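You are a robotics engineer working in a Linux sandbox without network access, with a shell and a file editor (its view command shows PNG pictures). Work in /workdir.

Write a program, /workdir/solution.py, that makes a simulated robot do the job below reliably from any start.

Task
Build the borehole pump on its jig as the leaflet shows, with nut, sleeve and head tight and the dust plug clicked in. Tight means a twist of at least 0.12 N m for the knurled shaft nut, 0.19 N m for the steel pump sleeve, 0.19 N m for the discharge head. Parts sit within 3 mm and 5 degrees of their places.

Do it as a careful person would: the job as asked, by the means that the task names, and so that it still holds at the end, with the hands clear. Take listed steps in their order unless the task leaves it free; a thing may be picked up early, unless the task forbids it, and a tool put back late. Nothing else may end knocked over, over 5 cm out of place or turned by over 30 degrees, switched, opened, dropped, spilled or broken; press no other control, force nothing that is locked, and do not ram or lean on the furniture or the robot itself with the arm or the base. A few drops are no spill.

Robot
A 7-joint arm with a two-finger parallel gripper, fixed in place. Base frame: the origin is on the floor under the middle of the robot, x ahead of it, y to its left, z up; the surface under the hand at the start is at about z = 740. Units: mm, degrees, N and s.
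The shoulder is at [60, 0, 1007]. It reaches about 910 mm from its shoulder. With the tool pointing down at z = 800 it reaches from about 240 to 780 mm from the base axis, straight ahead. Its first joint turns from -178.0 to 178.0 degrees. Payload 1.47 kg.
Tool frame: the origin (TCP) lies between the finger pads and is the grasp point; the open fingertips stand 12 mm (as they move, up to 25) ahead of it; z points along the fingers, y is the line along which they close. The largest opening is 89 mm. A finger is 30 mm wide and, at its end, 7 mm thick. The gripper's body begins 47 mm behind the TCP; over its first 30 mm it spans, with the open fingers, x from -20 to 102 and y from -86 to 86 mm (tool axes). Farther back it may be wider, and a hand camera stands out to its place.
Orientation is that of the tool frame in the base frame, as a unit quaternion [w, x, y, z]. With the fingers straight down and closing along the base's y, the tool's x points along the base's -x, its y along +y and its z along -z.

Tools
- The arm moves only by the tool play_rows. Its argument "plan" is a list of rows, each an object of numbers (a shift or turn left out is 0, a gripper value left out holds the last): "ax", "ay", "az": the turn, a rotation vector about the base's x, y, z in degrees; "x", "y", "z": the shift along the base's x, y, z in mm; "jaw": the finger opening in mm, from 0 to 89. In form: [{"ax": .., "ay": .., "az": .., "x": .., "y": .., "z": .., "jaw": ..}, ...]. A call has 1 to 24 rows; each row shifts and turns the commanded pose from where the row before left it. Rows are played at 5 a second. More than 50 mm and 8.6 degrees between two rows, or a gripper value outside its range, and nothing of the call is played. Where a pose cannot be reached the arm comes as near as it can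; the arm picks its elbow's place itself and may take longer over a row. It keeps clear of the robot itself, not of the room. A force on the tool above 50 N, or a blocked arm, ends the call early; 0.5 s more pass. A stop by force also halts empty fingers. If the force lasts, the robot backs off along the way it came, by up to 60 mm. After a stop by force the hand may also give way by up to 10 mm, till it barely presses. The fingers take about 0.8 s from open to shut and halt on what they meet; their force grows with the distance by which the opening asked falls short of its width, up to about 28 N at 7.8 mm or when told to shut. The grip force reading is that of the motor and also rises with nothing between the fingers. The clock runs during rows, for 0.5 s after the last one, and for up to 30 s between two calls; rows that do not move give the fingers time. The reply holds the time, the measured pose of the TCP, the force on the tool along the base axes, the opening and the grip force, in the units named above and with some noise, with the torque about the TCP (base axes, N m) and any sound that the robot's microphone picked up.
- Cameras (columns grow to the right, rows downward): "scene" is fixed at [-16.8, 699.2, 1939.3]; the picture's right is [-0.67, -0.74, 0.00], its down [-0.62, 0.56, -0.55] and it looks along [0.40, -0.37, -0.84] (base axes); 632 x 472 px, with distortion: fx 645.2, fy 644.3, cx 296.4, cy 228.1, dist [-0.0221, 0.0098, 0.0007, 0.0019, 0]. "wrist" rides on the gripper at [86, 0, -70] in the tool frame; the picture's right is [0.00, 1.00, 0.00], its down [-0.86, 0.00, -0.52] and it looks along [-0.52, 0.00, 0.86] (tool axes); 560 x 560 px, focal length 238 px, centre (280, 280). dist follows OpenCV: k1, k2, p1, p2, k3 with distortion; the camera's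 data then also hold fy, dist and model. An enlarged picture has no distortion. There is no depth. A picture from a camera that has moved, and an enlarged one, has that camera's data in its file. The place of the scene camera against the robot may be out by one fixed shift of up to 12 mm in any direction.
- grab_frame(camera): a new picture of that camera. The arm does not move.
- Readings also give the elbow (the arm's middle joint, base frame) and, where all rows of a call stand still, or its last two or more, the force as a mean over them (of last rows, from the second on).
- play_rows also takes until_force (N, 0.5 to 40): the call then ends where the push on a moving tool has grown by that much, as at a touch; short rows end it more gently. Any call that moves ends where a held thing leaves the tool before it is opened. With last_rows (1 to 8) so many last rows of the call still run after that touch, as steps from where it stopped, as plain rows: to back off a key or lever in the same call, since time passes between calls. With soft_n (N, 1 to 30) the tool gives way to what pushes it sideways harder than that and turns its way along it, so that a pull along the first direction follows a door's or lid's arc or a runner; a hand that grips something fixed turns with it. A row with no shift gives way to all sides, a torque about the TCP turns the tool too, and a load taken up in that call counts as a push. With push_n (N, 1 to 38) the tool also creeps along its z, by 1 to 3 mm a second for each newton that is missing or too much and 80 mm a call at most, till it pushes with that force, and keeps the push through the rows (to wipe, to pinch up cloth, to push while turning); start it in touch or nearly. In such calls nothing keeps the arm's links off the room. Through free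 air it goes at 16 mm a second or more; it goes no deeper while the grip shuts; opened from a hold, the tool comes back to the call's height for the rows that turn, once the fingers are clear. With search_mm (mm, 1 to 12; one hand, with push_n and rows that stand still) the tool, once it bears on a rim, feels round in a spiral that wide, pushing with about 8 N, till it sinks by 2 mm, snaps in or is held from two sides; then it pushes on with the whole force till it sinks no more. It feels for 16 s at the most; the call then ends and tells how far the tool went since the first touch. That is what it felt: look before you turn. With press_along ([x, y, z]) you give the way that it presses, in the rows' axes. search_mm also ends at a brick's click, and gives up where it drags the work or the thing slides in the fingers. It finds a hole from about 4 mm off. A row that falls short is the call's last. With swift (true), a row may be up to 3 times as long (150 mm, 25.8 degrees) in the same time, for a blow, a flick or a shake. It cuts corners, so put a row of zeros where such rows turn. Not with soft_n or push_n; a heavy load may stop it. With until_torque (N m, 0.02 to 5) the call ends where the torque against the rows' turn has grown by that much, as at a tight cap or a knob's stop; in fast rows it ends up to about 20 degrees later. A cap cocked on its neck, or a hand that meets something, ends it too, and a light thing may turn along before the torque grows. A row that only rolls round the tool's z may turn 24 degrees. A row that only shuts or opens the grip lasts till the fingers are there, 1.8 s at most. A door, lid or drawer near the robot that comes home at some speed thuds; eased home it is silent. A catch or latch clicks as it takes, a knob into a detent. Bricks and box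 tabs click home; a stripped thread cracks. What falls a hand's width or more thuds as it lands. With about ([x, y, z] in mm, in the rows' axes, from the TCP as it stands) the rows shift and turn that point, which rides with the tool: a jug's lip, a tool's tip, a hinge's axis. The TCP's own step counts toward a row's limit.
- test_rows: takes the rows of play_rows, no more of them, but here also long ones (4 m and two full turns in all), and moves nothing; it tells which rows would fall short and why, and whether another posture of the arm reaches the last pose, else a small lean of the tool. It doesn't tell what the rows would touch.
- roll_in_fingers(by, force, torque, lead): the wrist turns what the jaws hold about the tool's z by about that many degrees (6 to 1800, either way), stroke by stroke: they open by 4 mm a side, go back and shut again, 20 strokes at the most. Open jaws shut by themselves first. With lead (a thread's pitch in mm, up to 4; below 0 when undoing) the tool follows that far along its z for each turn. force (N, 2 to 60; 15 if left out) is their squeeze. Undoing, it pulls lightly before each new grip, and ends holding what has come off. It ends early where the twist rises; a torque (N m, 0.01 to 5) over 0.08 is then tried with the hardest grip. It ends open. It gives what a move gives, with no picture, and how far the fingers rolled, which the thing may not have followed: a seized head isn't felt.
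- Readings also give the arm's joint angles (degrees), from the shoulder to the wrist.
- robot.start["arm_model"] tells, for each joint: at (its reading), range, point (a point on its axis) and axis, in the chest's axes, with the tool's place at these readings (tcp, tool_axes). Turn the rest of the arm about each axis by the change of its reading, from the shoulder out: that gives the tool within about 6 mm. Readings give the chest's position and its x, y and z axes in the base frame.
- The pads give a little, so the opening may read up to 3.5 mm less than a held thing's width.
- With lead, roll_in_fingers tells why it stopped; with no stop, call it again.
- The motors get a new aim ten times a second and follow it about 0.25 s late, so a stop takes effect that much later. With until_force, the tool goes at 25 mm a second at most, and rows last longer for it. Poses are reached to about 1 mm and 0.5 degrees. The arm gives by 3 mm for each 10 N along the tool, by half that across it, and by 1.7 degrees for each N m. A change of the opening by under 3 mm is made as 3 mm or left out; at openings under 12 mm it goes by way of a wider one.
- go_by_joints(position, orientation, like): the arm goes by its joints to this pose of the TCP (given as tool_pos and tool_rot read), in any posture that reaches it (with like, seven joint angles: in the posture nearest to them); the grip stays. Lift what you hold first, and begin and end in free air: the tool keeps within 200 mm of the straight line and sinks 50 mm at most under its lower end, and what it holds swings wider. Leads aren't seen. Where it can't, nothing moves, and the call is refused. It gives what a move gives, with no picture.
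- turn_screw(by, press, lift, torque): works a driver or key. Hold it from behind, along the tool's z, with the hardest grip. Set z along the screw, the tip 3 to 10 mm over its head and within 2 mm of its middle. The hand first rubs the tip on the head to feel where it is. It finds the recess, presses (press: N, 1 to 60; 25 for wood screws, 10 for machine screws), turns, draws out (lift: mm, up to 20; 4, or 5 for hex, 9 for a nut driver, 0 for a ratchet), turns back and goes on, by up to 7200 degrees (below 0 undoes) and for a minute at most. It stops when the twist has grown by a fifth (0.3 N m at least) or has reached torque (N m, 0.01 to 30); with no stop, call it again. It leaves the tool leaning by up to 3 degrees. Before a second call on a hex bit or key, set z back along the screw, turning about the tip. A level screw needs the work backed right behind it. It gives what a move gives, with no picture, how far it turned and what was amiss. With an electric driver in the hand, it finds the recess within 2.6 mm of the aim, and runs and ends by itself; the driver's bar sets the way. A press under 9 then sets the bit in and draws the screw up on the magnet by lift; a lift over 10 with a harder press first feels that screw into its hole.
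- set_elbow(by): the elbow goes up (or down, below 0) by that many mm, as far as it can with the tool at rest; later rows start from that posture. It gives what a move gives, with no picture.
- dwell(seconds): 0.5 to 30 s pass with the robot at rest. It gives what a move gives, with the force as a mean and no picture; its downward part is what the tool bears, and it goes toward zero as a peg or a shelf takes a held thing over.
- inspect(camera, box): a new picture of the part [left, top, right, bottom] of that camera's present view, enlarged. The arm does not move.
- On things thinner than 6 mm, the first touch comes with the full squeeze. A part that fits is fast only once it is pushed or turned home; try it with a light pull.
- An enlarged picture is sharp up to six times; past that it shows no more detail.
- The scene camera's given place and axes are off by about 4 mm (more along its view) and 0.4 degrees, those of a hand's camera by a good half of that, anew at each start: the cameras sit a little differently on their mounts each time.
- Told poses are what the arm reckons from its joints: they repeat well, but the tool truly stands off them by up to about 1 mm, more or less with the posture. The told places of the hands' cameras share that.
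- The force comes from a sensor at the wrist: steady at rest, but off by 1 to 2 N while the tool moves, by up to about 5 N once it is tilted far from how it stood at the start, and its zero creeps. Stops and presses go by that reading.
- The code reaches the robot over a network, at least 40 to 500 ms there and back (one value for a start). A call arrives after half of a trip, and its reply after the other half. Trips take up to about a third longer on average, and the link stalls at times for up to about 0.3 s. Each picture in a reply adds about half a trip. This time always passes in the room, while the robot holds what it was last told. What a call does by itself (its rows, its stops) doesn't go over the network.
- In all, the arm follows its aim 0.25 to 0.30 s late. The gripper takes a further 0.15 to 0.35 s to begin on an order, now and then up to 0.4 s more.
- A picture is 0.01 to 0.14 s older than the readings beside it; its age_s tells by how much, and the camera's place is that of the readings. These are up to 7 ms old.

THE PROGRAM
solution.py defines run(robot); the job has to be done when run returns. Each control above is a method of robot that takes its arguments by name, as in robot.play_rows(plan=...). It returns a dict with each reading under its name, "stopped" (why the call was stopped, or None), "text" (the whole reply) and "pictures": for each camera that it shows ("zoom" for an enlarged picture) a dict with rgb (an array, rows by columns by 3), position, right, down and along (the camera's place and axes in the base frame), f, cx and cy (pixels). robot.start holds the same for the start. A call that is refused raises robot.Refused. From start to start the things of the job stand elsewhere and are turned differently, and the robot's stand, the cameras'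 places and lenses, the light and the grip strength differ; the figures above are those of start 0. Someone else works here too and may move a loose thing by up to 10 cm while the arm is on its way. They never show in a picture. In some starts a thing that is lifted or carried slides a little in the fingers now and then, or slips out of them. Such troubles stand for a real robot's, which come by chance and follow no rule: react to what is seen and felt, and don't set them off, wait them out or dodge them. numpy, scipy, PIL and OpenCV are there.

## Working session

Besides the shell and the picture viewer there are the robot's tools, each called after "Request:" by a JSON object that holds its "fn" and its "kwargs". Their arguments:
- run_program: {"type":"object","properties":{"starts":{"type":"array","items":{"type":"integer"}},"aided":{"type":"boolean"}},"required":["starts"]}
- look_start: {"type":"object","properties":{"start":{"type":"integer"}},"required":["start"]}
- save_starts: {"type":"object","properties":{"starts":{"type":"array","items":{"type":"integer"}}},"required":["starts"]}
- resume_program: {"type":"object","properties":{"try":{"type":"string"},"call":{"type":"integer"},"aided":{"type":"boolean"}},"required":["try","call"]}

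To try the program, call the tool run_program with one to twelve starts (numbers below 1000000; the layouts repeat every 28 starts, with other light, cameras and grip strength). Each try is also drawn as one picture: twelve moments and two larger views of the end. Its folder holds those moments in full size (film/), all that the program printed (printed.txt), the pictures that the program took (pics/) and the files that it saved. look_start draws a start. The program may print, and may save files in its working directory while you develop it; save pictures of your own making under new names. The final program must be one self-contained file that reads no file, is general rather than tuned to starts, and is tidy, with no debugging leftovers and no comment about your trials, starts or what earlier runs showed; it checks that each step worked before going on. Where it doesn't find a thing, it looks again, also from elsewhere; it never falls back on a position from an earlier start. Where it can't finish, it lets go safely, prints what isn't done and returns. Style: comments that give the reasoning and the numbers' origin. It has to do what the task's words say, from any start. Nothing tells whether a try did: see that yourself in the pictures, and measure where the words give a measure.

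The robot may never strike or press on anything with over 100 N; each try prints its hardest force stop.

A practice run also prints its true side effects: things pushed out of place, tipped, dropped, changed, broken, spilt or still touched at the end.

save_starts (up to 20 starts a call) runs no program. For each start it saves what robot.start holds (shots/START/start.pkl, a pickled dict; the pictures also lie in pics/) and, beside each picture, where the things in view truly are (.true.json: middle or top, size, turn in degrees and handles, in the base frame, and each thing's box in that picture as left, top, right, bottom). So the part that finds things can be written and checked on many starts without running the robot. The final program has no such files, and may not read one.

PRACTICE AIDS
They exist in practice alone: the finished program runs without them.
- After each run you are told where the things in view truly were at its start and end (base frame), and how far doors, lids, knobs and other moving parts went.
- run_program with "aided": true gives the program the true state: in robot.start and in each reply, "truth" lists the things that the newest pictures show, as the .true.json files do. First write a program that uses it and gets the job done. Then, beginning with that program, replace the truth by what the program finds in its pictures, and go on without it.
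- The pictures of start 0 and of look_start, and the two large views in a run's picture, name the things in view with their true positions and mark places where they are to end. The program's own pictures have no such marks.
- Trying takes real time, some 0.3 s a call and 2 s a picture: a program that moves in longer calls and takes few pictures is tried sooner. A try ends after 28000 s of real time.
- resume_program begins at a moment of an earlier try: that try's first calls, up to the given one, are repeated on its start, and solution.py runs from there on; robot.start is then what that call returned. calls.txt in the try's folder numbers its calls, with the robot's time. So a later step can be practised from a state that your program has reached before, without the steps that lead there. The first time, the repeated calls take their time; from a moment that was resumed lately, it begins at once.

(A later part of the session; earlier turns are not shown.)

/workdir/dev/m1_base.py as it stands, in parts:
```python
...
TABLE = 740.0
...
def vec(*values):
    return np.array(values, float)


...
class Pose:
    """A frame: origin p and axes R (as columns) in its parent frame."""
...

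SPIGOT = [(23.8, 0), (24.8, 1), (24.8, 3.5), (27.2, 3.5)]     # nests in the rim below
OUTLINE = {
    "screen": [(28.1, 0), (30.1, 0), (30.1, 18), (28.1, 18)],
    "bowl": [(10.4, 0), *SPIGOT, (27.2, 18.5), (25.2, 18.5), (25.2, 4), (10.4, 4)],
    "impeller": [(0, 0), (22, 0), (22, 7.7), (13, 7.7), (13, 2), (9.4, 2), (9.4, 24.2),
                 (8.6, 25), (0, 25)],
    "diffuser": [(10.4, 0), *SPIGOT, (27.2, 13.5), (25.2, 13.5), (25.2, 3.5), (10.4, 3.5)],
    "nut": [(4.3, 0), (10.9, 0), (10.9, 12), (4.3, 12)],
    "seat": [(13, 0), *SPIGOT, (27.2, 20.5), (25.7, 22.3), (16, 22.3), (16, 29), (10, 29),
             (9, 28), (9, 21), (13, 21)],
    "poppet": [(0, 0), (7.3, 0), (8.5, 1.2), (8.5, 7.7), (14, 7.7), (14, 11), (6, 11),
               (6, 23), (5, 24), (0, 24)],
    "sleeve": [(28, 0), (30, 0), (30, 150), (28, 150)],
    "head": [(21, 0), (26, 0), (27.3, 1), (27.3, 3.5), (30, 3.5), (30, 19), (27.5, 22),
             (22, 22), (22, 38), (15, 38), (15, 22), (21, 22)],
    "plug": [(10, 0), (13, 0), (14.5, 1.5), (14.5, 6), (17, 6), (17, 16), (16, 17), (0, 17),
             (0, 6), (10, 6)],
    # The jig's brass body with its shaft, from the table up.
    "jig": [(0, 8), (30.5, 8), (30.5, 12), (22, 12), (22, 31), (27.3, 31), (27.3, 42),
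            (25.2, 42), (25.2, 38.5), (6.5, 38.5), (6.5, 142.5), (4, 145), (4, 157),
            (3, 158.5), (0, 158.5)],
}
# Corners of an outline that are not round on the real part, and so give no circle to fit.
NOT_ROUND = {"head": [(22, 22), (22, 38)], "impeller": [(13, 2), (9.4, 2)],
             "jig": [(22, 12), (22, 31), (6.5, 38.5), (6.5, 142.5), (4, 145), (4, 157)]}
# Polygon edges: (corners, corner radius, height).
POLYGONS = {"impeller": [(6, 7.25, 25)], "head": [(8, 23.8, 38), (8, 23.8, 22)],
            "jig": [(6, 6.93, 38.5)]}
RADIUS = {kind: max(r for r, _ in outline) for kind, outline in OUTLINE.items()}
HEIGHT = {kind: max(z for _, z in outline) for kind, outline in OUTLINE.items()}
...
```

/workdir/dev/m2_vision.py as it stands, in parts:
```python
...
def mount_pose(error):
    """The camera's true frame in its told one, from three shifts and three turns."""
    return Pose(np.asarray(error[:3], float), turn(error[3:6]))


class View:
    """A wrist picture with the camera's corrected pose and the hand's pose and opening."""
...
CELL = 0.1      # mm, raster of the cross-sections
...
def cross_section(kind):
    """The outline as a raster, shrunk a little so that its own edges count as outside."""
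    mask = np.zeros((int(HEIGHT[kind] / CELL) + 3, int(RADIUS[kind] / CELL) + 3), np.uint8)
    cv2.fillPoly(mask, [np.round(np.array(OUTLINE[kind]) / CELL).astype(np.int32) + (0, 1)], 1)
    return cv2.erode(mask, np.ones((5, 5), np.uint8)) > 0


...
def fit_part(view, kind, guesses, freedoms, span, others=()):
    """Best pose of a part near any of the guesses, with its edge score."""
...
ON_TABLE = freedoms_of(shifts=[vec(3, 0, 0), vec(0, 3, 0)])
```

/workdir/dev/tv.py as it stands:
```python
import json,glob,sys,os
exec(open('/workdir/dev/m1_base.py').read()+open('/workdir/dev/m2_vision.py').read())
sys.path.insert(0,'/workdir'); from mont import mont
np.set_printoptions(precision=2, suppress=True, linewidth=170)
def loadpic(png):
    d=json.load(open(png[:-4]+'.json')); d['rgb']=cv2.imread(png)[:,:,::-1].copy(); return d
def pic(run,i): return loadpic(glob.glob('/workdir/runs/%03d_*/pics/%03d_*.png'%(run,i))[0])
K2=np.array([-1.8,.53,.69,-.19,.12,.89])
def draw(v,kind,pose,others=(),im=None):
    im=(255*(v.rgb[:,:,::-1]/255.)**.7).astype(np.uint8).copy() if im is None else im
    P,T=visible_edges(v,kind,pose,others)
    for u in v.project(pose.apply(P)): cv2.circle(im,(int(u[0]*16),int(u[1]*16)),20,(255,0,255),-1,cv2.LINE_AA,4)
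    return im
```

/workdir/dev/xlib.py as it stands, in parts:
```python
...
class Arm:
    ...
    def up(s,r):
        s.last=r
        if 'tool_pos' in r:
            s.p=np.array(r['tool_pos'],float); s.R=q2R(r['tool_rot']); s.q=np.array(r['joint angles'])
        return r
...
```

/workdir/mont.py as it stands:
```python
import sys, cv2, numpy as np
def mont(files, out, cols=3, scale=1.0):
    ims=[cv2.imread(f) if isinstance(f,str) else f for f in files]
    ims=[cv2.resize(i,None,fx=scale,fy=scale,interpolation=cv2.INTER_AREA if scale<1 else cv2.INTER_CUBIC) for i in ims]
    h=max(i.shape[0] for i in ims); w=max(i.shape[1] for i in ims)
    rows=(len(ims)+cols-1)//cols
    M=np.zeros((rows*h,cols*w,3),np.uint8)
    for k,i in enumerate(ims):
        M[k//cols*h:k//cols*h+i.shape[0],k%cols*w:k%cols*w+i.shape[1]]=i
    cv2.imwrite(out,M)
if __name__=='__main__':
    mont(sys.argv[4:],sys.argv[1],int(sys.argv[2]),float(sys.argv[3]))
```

View /tmp/a.png

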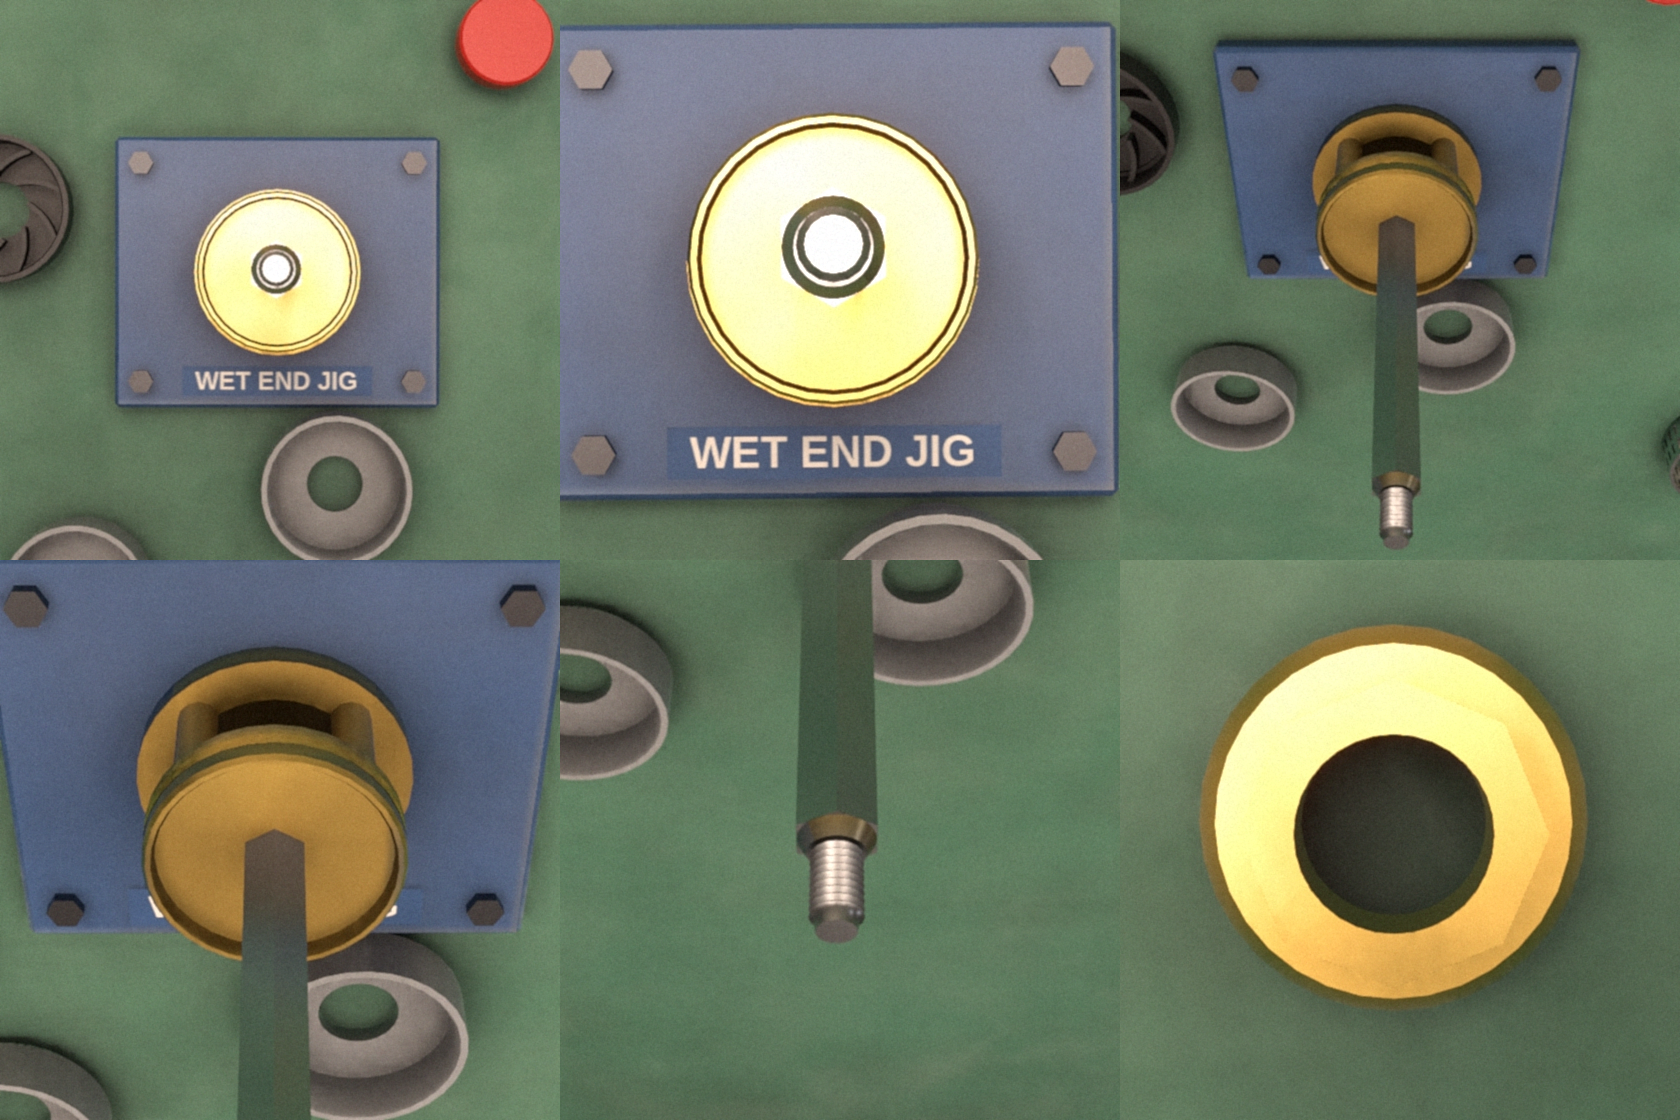

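View /tmp/b.png

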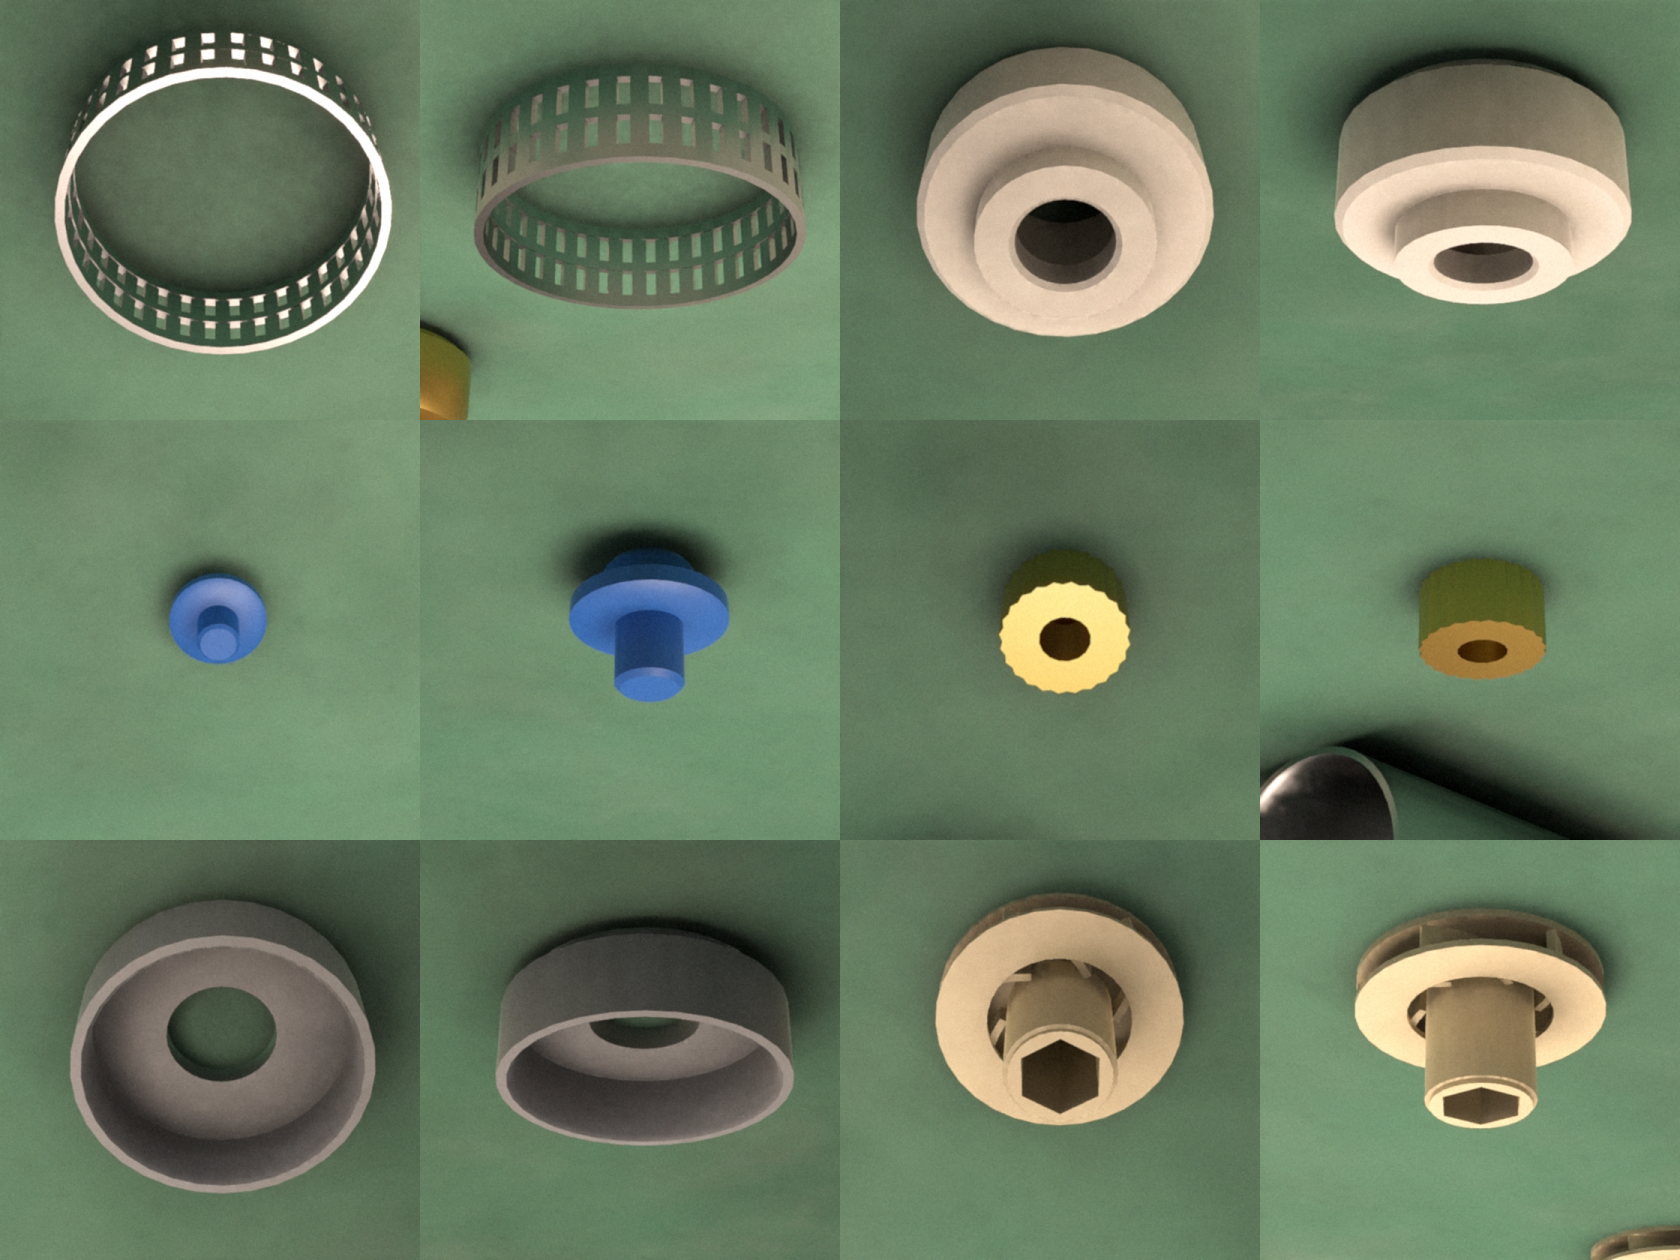

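```bash
cd /workdir; python3 mont.py /tmp/a.png 6 0.5 runs/005_start2/pics/0*_zoom.png;  python3 mont.py /tmp/b.png 3 0.9 runs/002_start2/pics/0*_zoom.png
```

```text
(no output)
```

View /tmp/a.png

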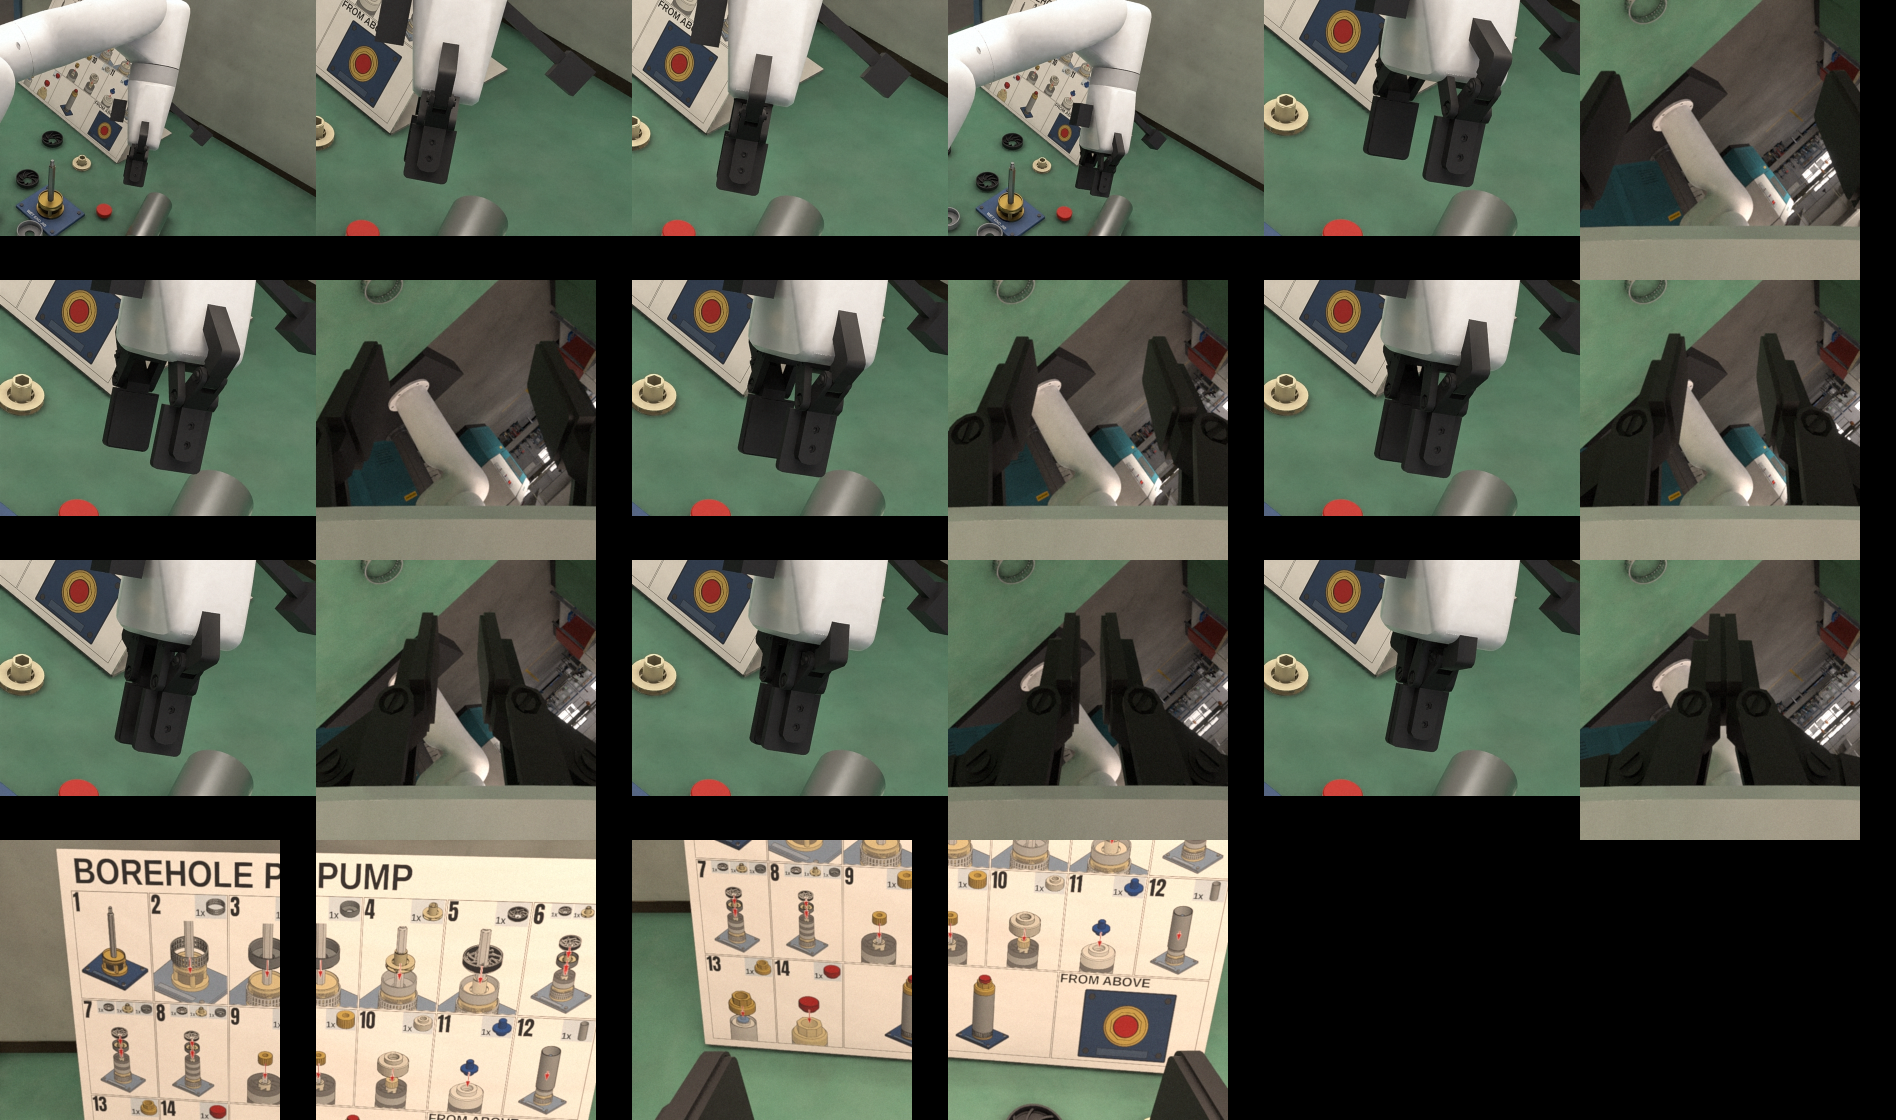

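```bash
cd /workdir; python3 mont.py /tmp/a.png 4 0.8 runs/004_start2/pics/0{24,29,34,39,44,49,54}_zoom.png runs/007_start2/pics/0{17,24,28,52,56}_zoom.png; cat runs/009_start2/printed.txt | head -30
```

```text
go [-0.4  0.   0.7] [-0.15  0.33  0.06] [  9.2 -14.3   9.1   2.3]
dwell [-0.4 -0.1  0.5] [-0.11  0.33 -0.04] [  9.2 -14.3   9.1   2. ]
dwell [-0.3 -0.1  0.6] [-0.11  0.18 -0.04] [  9.2 -14.3   9.1   2. ]
corr [ 0.3 -0.7 -0.3] [-0.11  0.18 -0.04] [  9.6 -14.7   9.4   1.8]
   dwell [ 0.2 -0.7 -0.4] [-0.21  0.33 -0.09] [  9.6 -14.7   9.4   1.8]
corr [0.  0.  0.4] [ 0.19 -0.03  0.45] [ 11.9 -16.8  10.7   1.6]
   dwell [0.  0.  0.3] [ 0.19 -0.03  0.45] [ 11.9 -16.8  10.7   1.6]
corr [-0.1  0.1  0.2] [-0.11 -0.39 -0.04] [ 10.2 -15.1   9.8   0.7]
   dwell [-0.1  0.2  0.2] [-0.11 -0.54 -0.04] [ 10.2 -15.1   9.8   0.7]
corr [-0.1  0.2 -0.7] [ 0.21 -0.13  0.09] [ 10.8 -15.7  10.2   1.3]
   dwell [-0.1  0.1 -0.7] [ 0.21 -0.13  0.09] [ 10.8 -15.7  10.2   1.3]
zero [-0.1  0.1 -0.7] [ 0.21 -0.13  0.09] [ 10.8 -15.6  10.2   1.3]
zero [-0.1  0.1 -0.7] [ 0.21 -0.13  0.09] [ 10.8 -15.7  10.2   1.3]
zero [-0.1  0.1 -0.7] [ 0.21 -0.13  0.09] [ 10.8 -15.7  10.2   1.3]
x+0.2 [-0.1  0.1 -0.7] [ 0.21 -0.13  0.09] [ 10.8 -15.6  10.2   1.3]
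x+0.2 [-0.1  0.1 -0.7] [ 0.21 -0.13  0.09] [ 10.8 -15.7  10.2   1.3]
x+0.2 [-0.1  0.1 -0.7] [ 0.21 -0.13  0.09] [ 10.8 -15.7  10.2   1.3]
x-0.2 [-0.1  0.1 -0.7] [ 0.21 -0.13  0.09] [ 10.8 -15.7  10.2   1.3]
x-0.2 [-0.1  0.1 -0.7] [ 0.21 -0.13  0.09] [ 10.8 -15.7  10.2   1.3]
x-0.2 [-0.1  0.1 -0.7] [ 0.21 -0.13  0.09] [ 10.8 -15.6  10.2   1.3]
down [  0.    0.3 -10.8] [ 0.15 -0.03 -0.06] [ 13.1 -17.7  11.5  -0.7]
down [ -0.3   0.4 -20.7] [ 0.26 -0.03 -0.02] [ 16.5 -20.7  13.   -2.7]
down [ -0.1   0.2 -30.8] [ 0.26 -0.03 -0.02] [ 21.2 -25.   14.6  -4.8]
down [ -0.3  -0.3 -40.1] [-0.06  0.33 -0.15] [ 24.5 -28.   15.6  -6.2]
down [  0.2   0.  -50.8] [-0.11  0.33 -0.04] [ 33.3 -36.5  16.1  -8.5]
downF [  0.2   0.  -54.8] [-0.17  0.33 -0.19] [ 37.1 -40.4  15.9  -9.4]
downF [  0.    0.2 -60.1] [-0.17  0.33 -0.19] [ 42.1 -45.5  15.  -10.5]
downF [  0.1  -0.3 -65.6] [-0.17  0.33 -0.19] [ 47.8 -51.6  13.5 -11.7]
would fall short: row 1 (row 1: joint 1 at its end (1 is at the shoulder); short by 127.0 mm and 0.0 degrees; no clear posture reaches the last pose from here)
{'stopped': None, 'text': 'every row is in reach', 'every row is in reach': '', 'pictures': {}}
```

View /tmp/a.png

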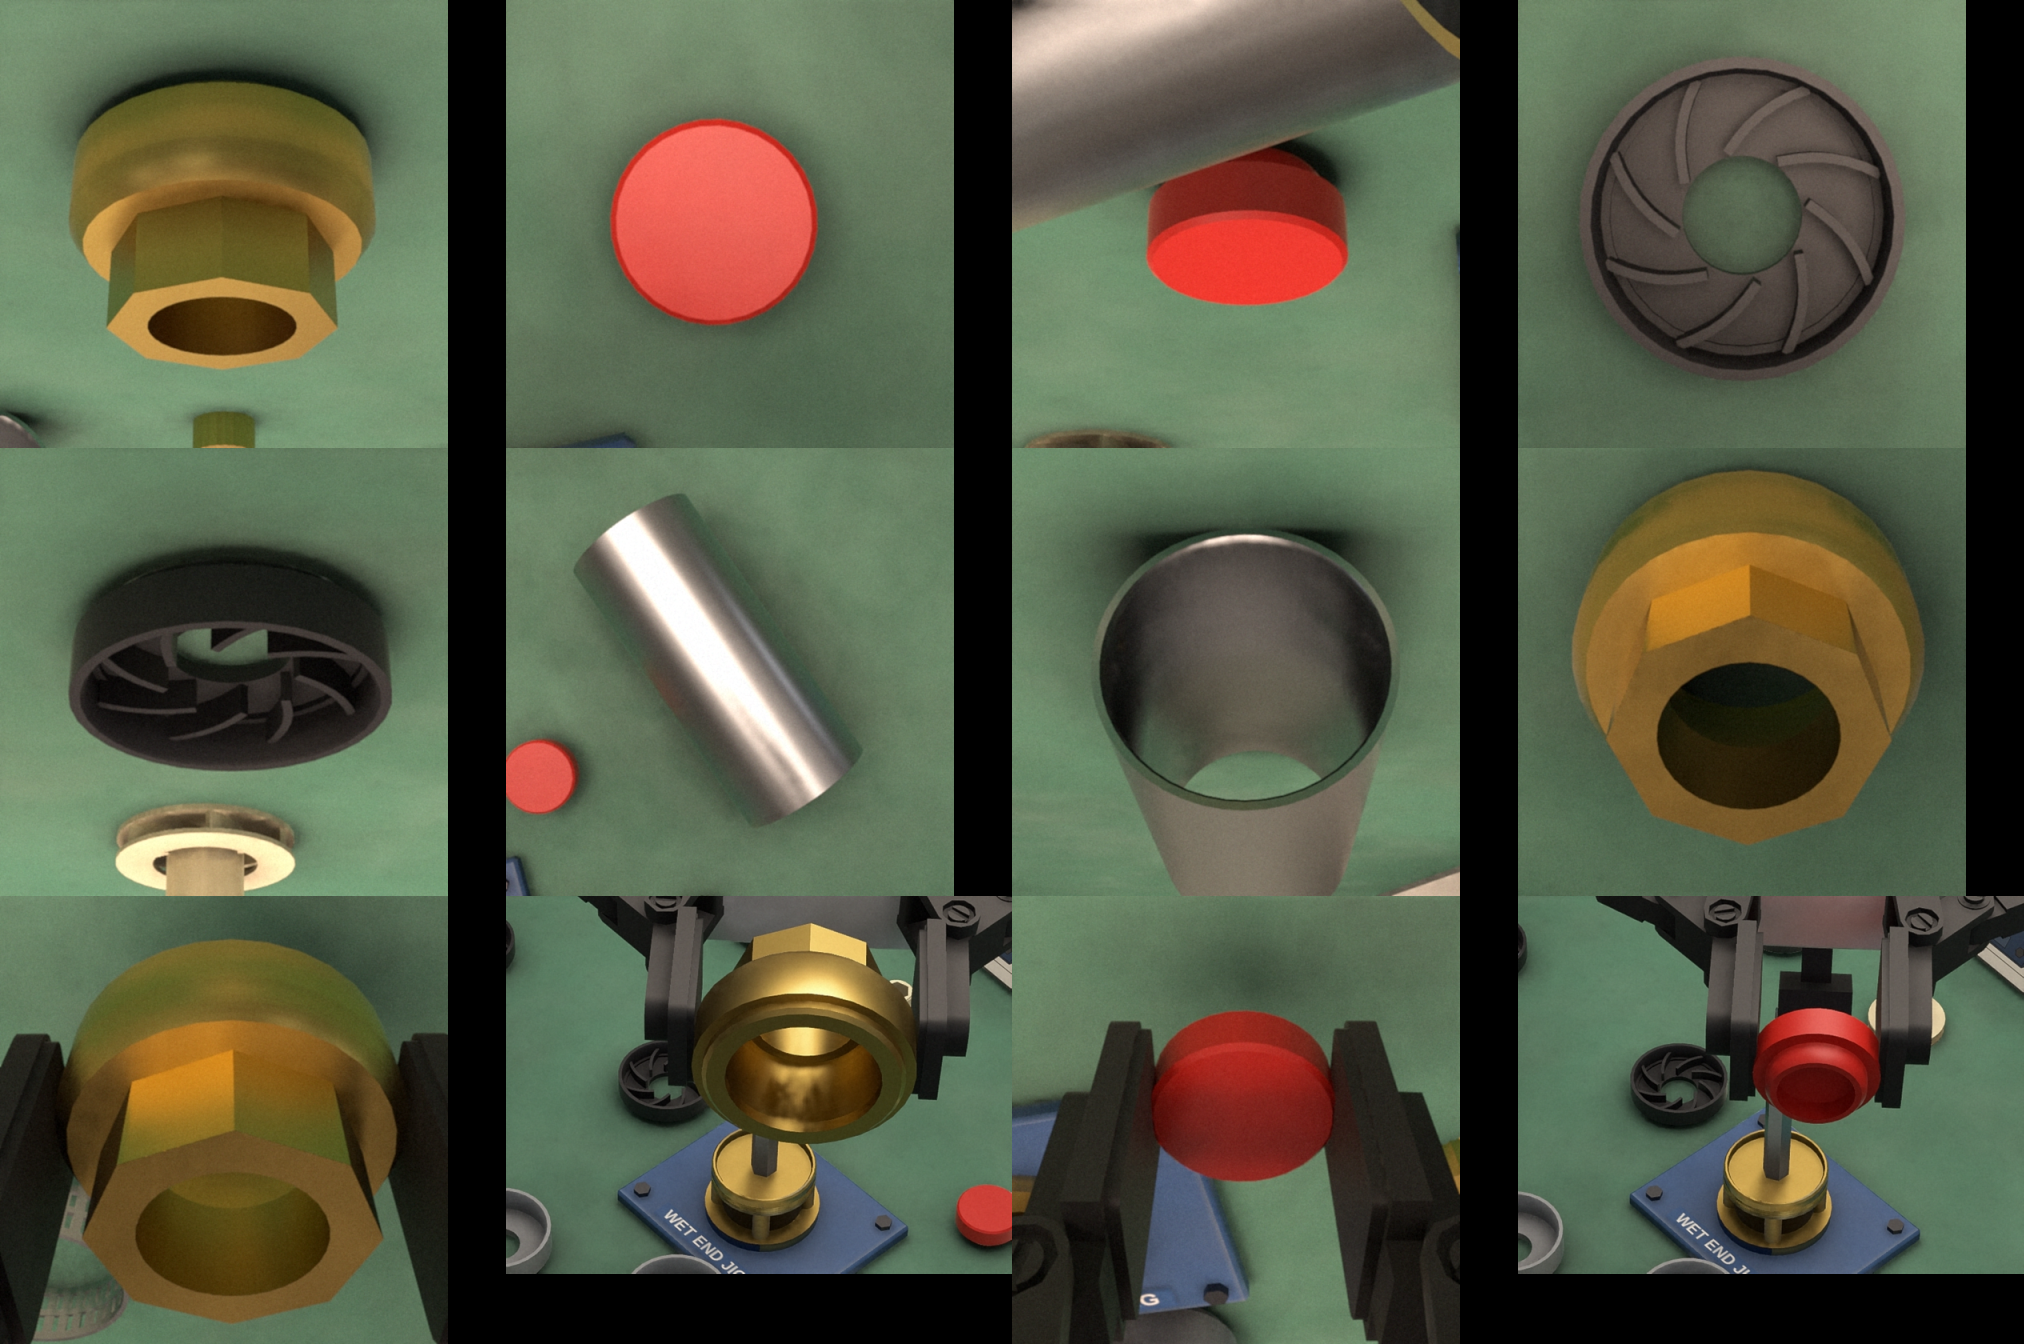

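```bash
cd /workdir/dev; python3 - <<'E'
import re
s=open('m1_base.py').read()
a=s.index('SPIGOT = '); b=s.index('RADIUS = {')
new='''SPIGOT = [(23.8, 0), (24.8, 1), (24.8, 3.5), (27.2, 3.5)]     # nests in the rim below
OUTLINE = {
    "screen": [(28.2, 0), (30.1, 0), (30.1, 18), (28.2, 18)],
    "bowl": [(10.5, 0), *SPIGOT, (27.2, 18.5), (25.2, 18.5), (25.2, 4.5), (10.5, 4.5)],
    "impeller": [(0, 0), (22, 0), (22, 7.5), (13, 7.5), (13, 2), (9.4, 2), (9.4, 24.2),
                 (8.7, 25), (0, 25)],
    "diffuser": [(10.5, 0), *SPIGOT, (27.2, 13.5), (25.2, 13.5), (25.2, 3.5), (10.5, 3.5)],
    "nut": [(4.25, 0), (10.9, 0), (10.9, 12), (4.25, 12)],
    "seat": [(13, 0), *SPIGOT, (27.2, 20.5), (25.7, 22.2), (16.1, 22.2), (16.1, 29), (10, 29),
             (8.9, 28), (8.9, 22), (13, 22)],
    "poppet": [(0, 0), (7.3, 0), (8.4, 1.2), (8.4, 7.7), (14, 7.7), (14, 11), (6, 11),
               (6, 23), (5, 24), (0, 24)],
    "sleeve": [(28, 0), (30, 0), (30, 150), (28, 150)],
    "head": [(21, 0), (26.3, 0), (27.5, 1), (27.5, 3.5), (30.1, 3.5), (30.1, 18.5),
             (27.3, 22.3), (22, 22.3), (22, 38.4), (14.1, 38.4), (14.1, 22), (21, 22)],
    "plug": [(10, 0), (12.5, 0), (13.8, 1.5), (13.8, 6.7), (17, 6.7), (17, 16), (16, 17),
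             (0, 17), (0, 6), (10, 6)],
    # The jig's brass body with its shaft, from the table up.
    "jig": [(0, 8), (30.4, 8), (30.4, 13), (22, 13), (22, 32), (27.3, 32), (27.3, 42.5),
            (25.3, 42.5), (25.3, 39), (6.5, 39), (6.5, 142.5), (4, 145), (4, 157),
            (3.1, 158.3), (0, 158.3)],
}
# Corners of an outline that are not round on the real part, and so give no circle to fit.
NOT_ROUND = {"head": [(22, 22.3), (22, 38.4)], "impeller": [(13, 2), (9.4, 2)],
             "jig": [(22, 13), (22, 32), (6.5, 39), (6.5, 142.5), (4, 145), (4, 157)]}
# Polygon edges: (corners, corner radius, height).
POLYGONS = {"impeller": [(6, 7.25, 25)], "head": [(8, 23.1, 38.4), (8, 23.1, 22.3)],
            "jig": [(6, 6.93, 39)]}
'''
open('m1_base.py','w').write(s[:a]+new+s[b:])
E
cat > t3.py <<'E'
from tv import *
v=View(pic(4,49),mount_pose(K2),89)
# hand-picked corners (montage coordinates / 0.8)
def onz(v,u,z):
    d=v.camera.R@np.r_[(np.array(u)-v.centre)/v.f,1]; return v.camera.p+d*(z-v.camera.p[2])/d[2]
P=[onz(v,((x-506)/.8,(y-448)/.8),772) for x,y in ((574,569),(684,493),(863,751),(756,827))]
print(P,np.linalg.norm(P[0]-P[3]),np.linalg.norm(P[1]-P[2]),np.linalg.norm(P[0]-P[1]), v.camera.p)
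ims=[]
for r,i,ax in ((4,24,(487,-325)),(4,19,(487,-325)),(7,17,(487,-325))):
    v=View(pic(r,i),mount_pose(K2),89 if r!=7 else 70)
    pose,s=fit_part(v,'head',[Pose(vec(*ax,TABLE))],ON_TABLE,5); print(pose.p,s); ims.append(draw(v,'head',pose))
mont(ims,'/tmp/a.png',3,1)
E
python3 t3.py; python3 t2.py head plug
```

```text
[array([ 766.06, -176.48,  772.  ]), array([ 784.89, -232.3 ,  772.  ]), array([ 653.91, -277.09,  772.  ]), array([ 634.5 , -222.47,  772.  ])] 139.36718745347758 138.42973985627728 58.91729929283235 [ 705.35 -230.62 1068.42]
[ 486.75 -326.07  740.  ] 0.46952715516090393
[ 487. -325.  740.] 0.0
[ 487.57 -325.1   740.  ] 0.35973024368286133
head [array([ 486.34, -326.64,  740.5 ]), array([ 487., -325.,  740.]), array([ 487.85, -325.31,  740.9 ])]
   [((26.3, 0), (26.3, 0.05, 0.81, 28)), ((27.5, 1), (28.1, 1.6, 0.81, 32)), ((30.1, 3.5), (30.15, 3.4, 0.7, 105)), ((30.1, 18.5), (30.35, 18.05, 0.37, 153)), ((27.3, 22.3), (27.25, 22.25, 0.65, 155)), ((22, 22.3), (20.4, 22.2, 0.36, 111)), ((22, 38.4), (21.0, 38.4, 0.43, 111))]
   poly 23.1 38.4 (22.75, 38.65, 0.45, 32)
   poly 23.1 22.3 (22.8, 22.3, 0.36, 31)
plug [array([ 680.08, -134.55,  740.17]), array([ 680.36, -132.07,  741.22]), array([ 681.77, -132.07,  741.37])]
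   [((12.5, 0), (12.45, 1.05, 0.41, 43)), ((13.8, 1.5), (13.5, 2.05, 0.47, 59)), ((17, 6.7), (17.0, 6.85, 0.73, 147)), ((17, 16), (17.05, 15.85, 0.77, 326)), ((16, 17), (17.05, 16.1, 0.7, 360))]
```

View /tmp/a.png

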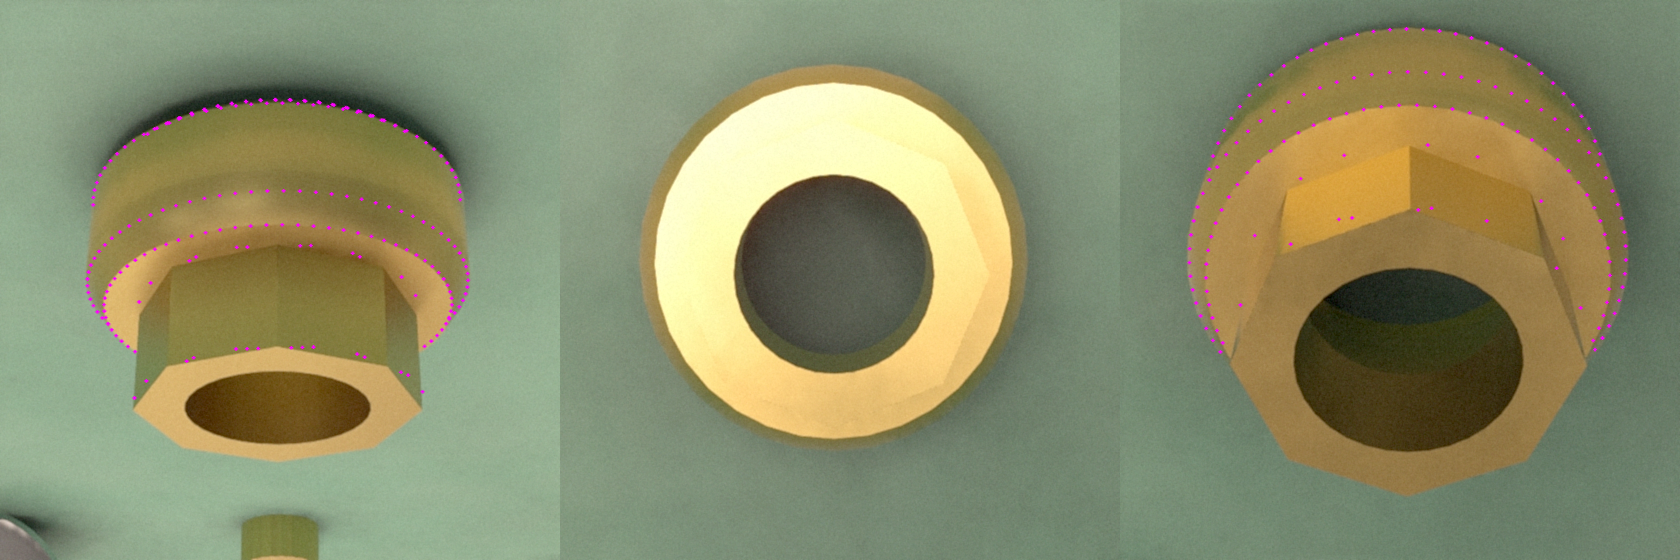

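```bash
cd /workdir/dev; python3 - <<'E'
s=open('m2_vision.py').read()
s=s.replace("int(HEIGHT[kind] / CELL) + 3, int(RADIUS[kind] / CELL) + 3)","int(HEIGHT[kind] / CELL) + 5, int(RADIUS[kind] / CELL) + 5)")
open('m2_vision.py','w').write(s)
s=open('m1_base.py').read()
s=s.replace('(30, 150), (28, 150)','(30, 140), (28, 140)')
open('m1_base.py','w').write(s)
E
python3 t3.py; python3 t2.py head plug
```

```text
[array([ 766.06, -176.48,  772.  ]), array([ 784.89, -232.3 ,  772.  ]), array([ 653.91, -277.09,  772.  ]), array([ 634.5 , -222.47,  772.  ])] 139.36718745347758 138.42973985627728 58.91729929283235 [ 705.35 -230.62 1068.42]
[ 486.84 -326.05  740.  ] 0.5107857584953308
[ 486.39 -324.77  740.  ] 0.5314912796020508
[ 487.5  -324.92  740.  ] 0.40573781728744507
head [array([ 486.44, -326.54,  740.39]), array([ 486.43, -324.81,  740.62]), array([ 487.83, -325.23,  740.84])]
   [((21, 0), (21.05, 0.15, 0.54, 29)), ((26.3, 0), (26.7, 0.45, 0.8, 28)), ((27.5, 1), (28.1, 1.55, 0.81, 32)), ((30.1, 3.5), (30.15, 3.4, 0.7, 106)), ((30.1, 18.5), (30.25, 18.25, 0.46, 274)), ((27.3, 22.3), (27.3, 22.25, 0.75, 276)), ((22, 22.3), (20.5, 22.35, 0.35, 112)), ((22, 38.4), (20.85, 38.4, 0.34, 360)), ((14.1, 38.4), (14.05, 38.45, 0.89, 360)), ((14.1, 22), (14.1, 22.2, 0.6, 149))]
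   poly 23.1 38.4 (22.6, 38.5, 0.34, 288)
   poly 23.1 22.3 (23.0, 22.2, 0.36, 29)
plug [array([ 680.08, -134.55,  740.17]), array([ 680.36, -132.07,  741.22]), array([ 681.77, -132.07,  741.37])]
   [((12.5, 0), (12.45, 1.05, 0.41, 43)), ((13.8, 1.5), (13.5, 2.05, 0.47, 59)), ((17, 6.7), (17.0, 6.85, 0.73, 147)), ((17, 16), (17.05, 15.85, 0.77, 326)), ((16, 17), (17.05, 16.1, 0.7, 360))]
```

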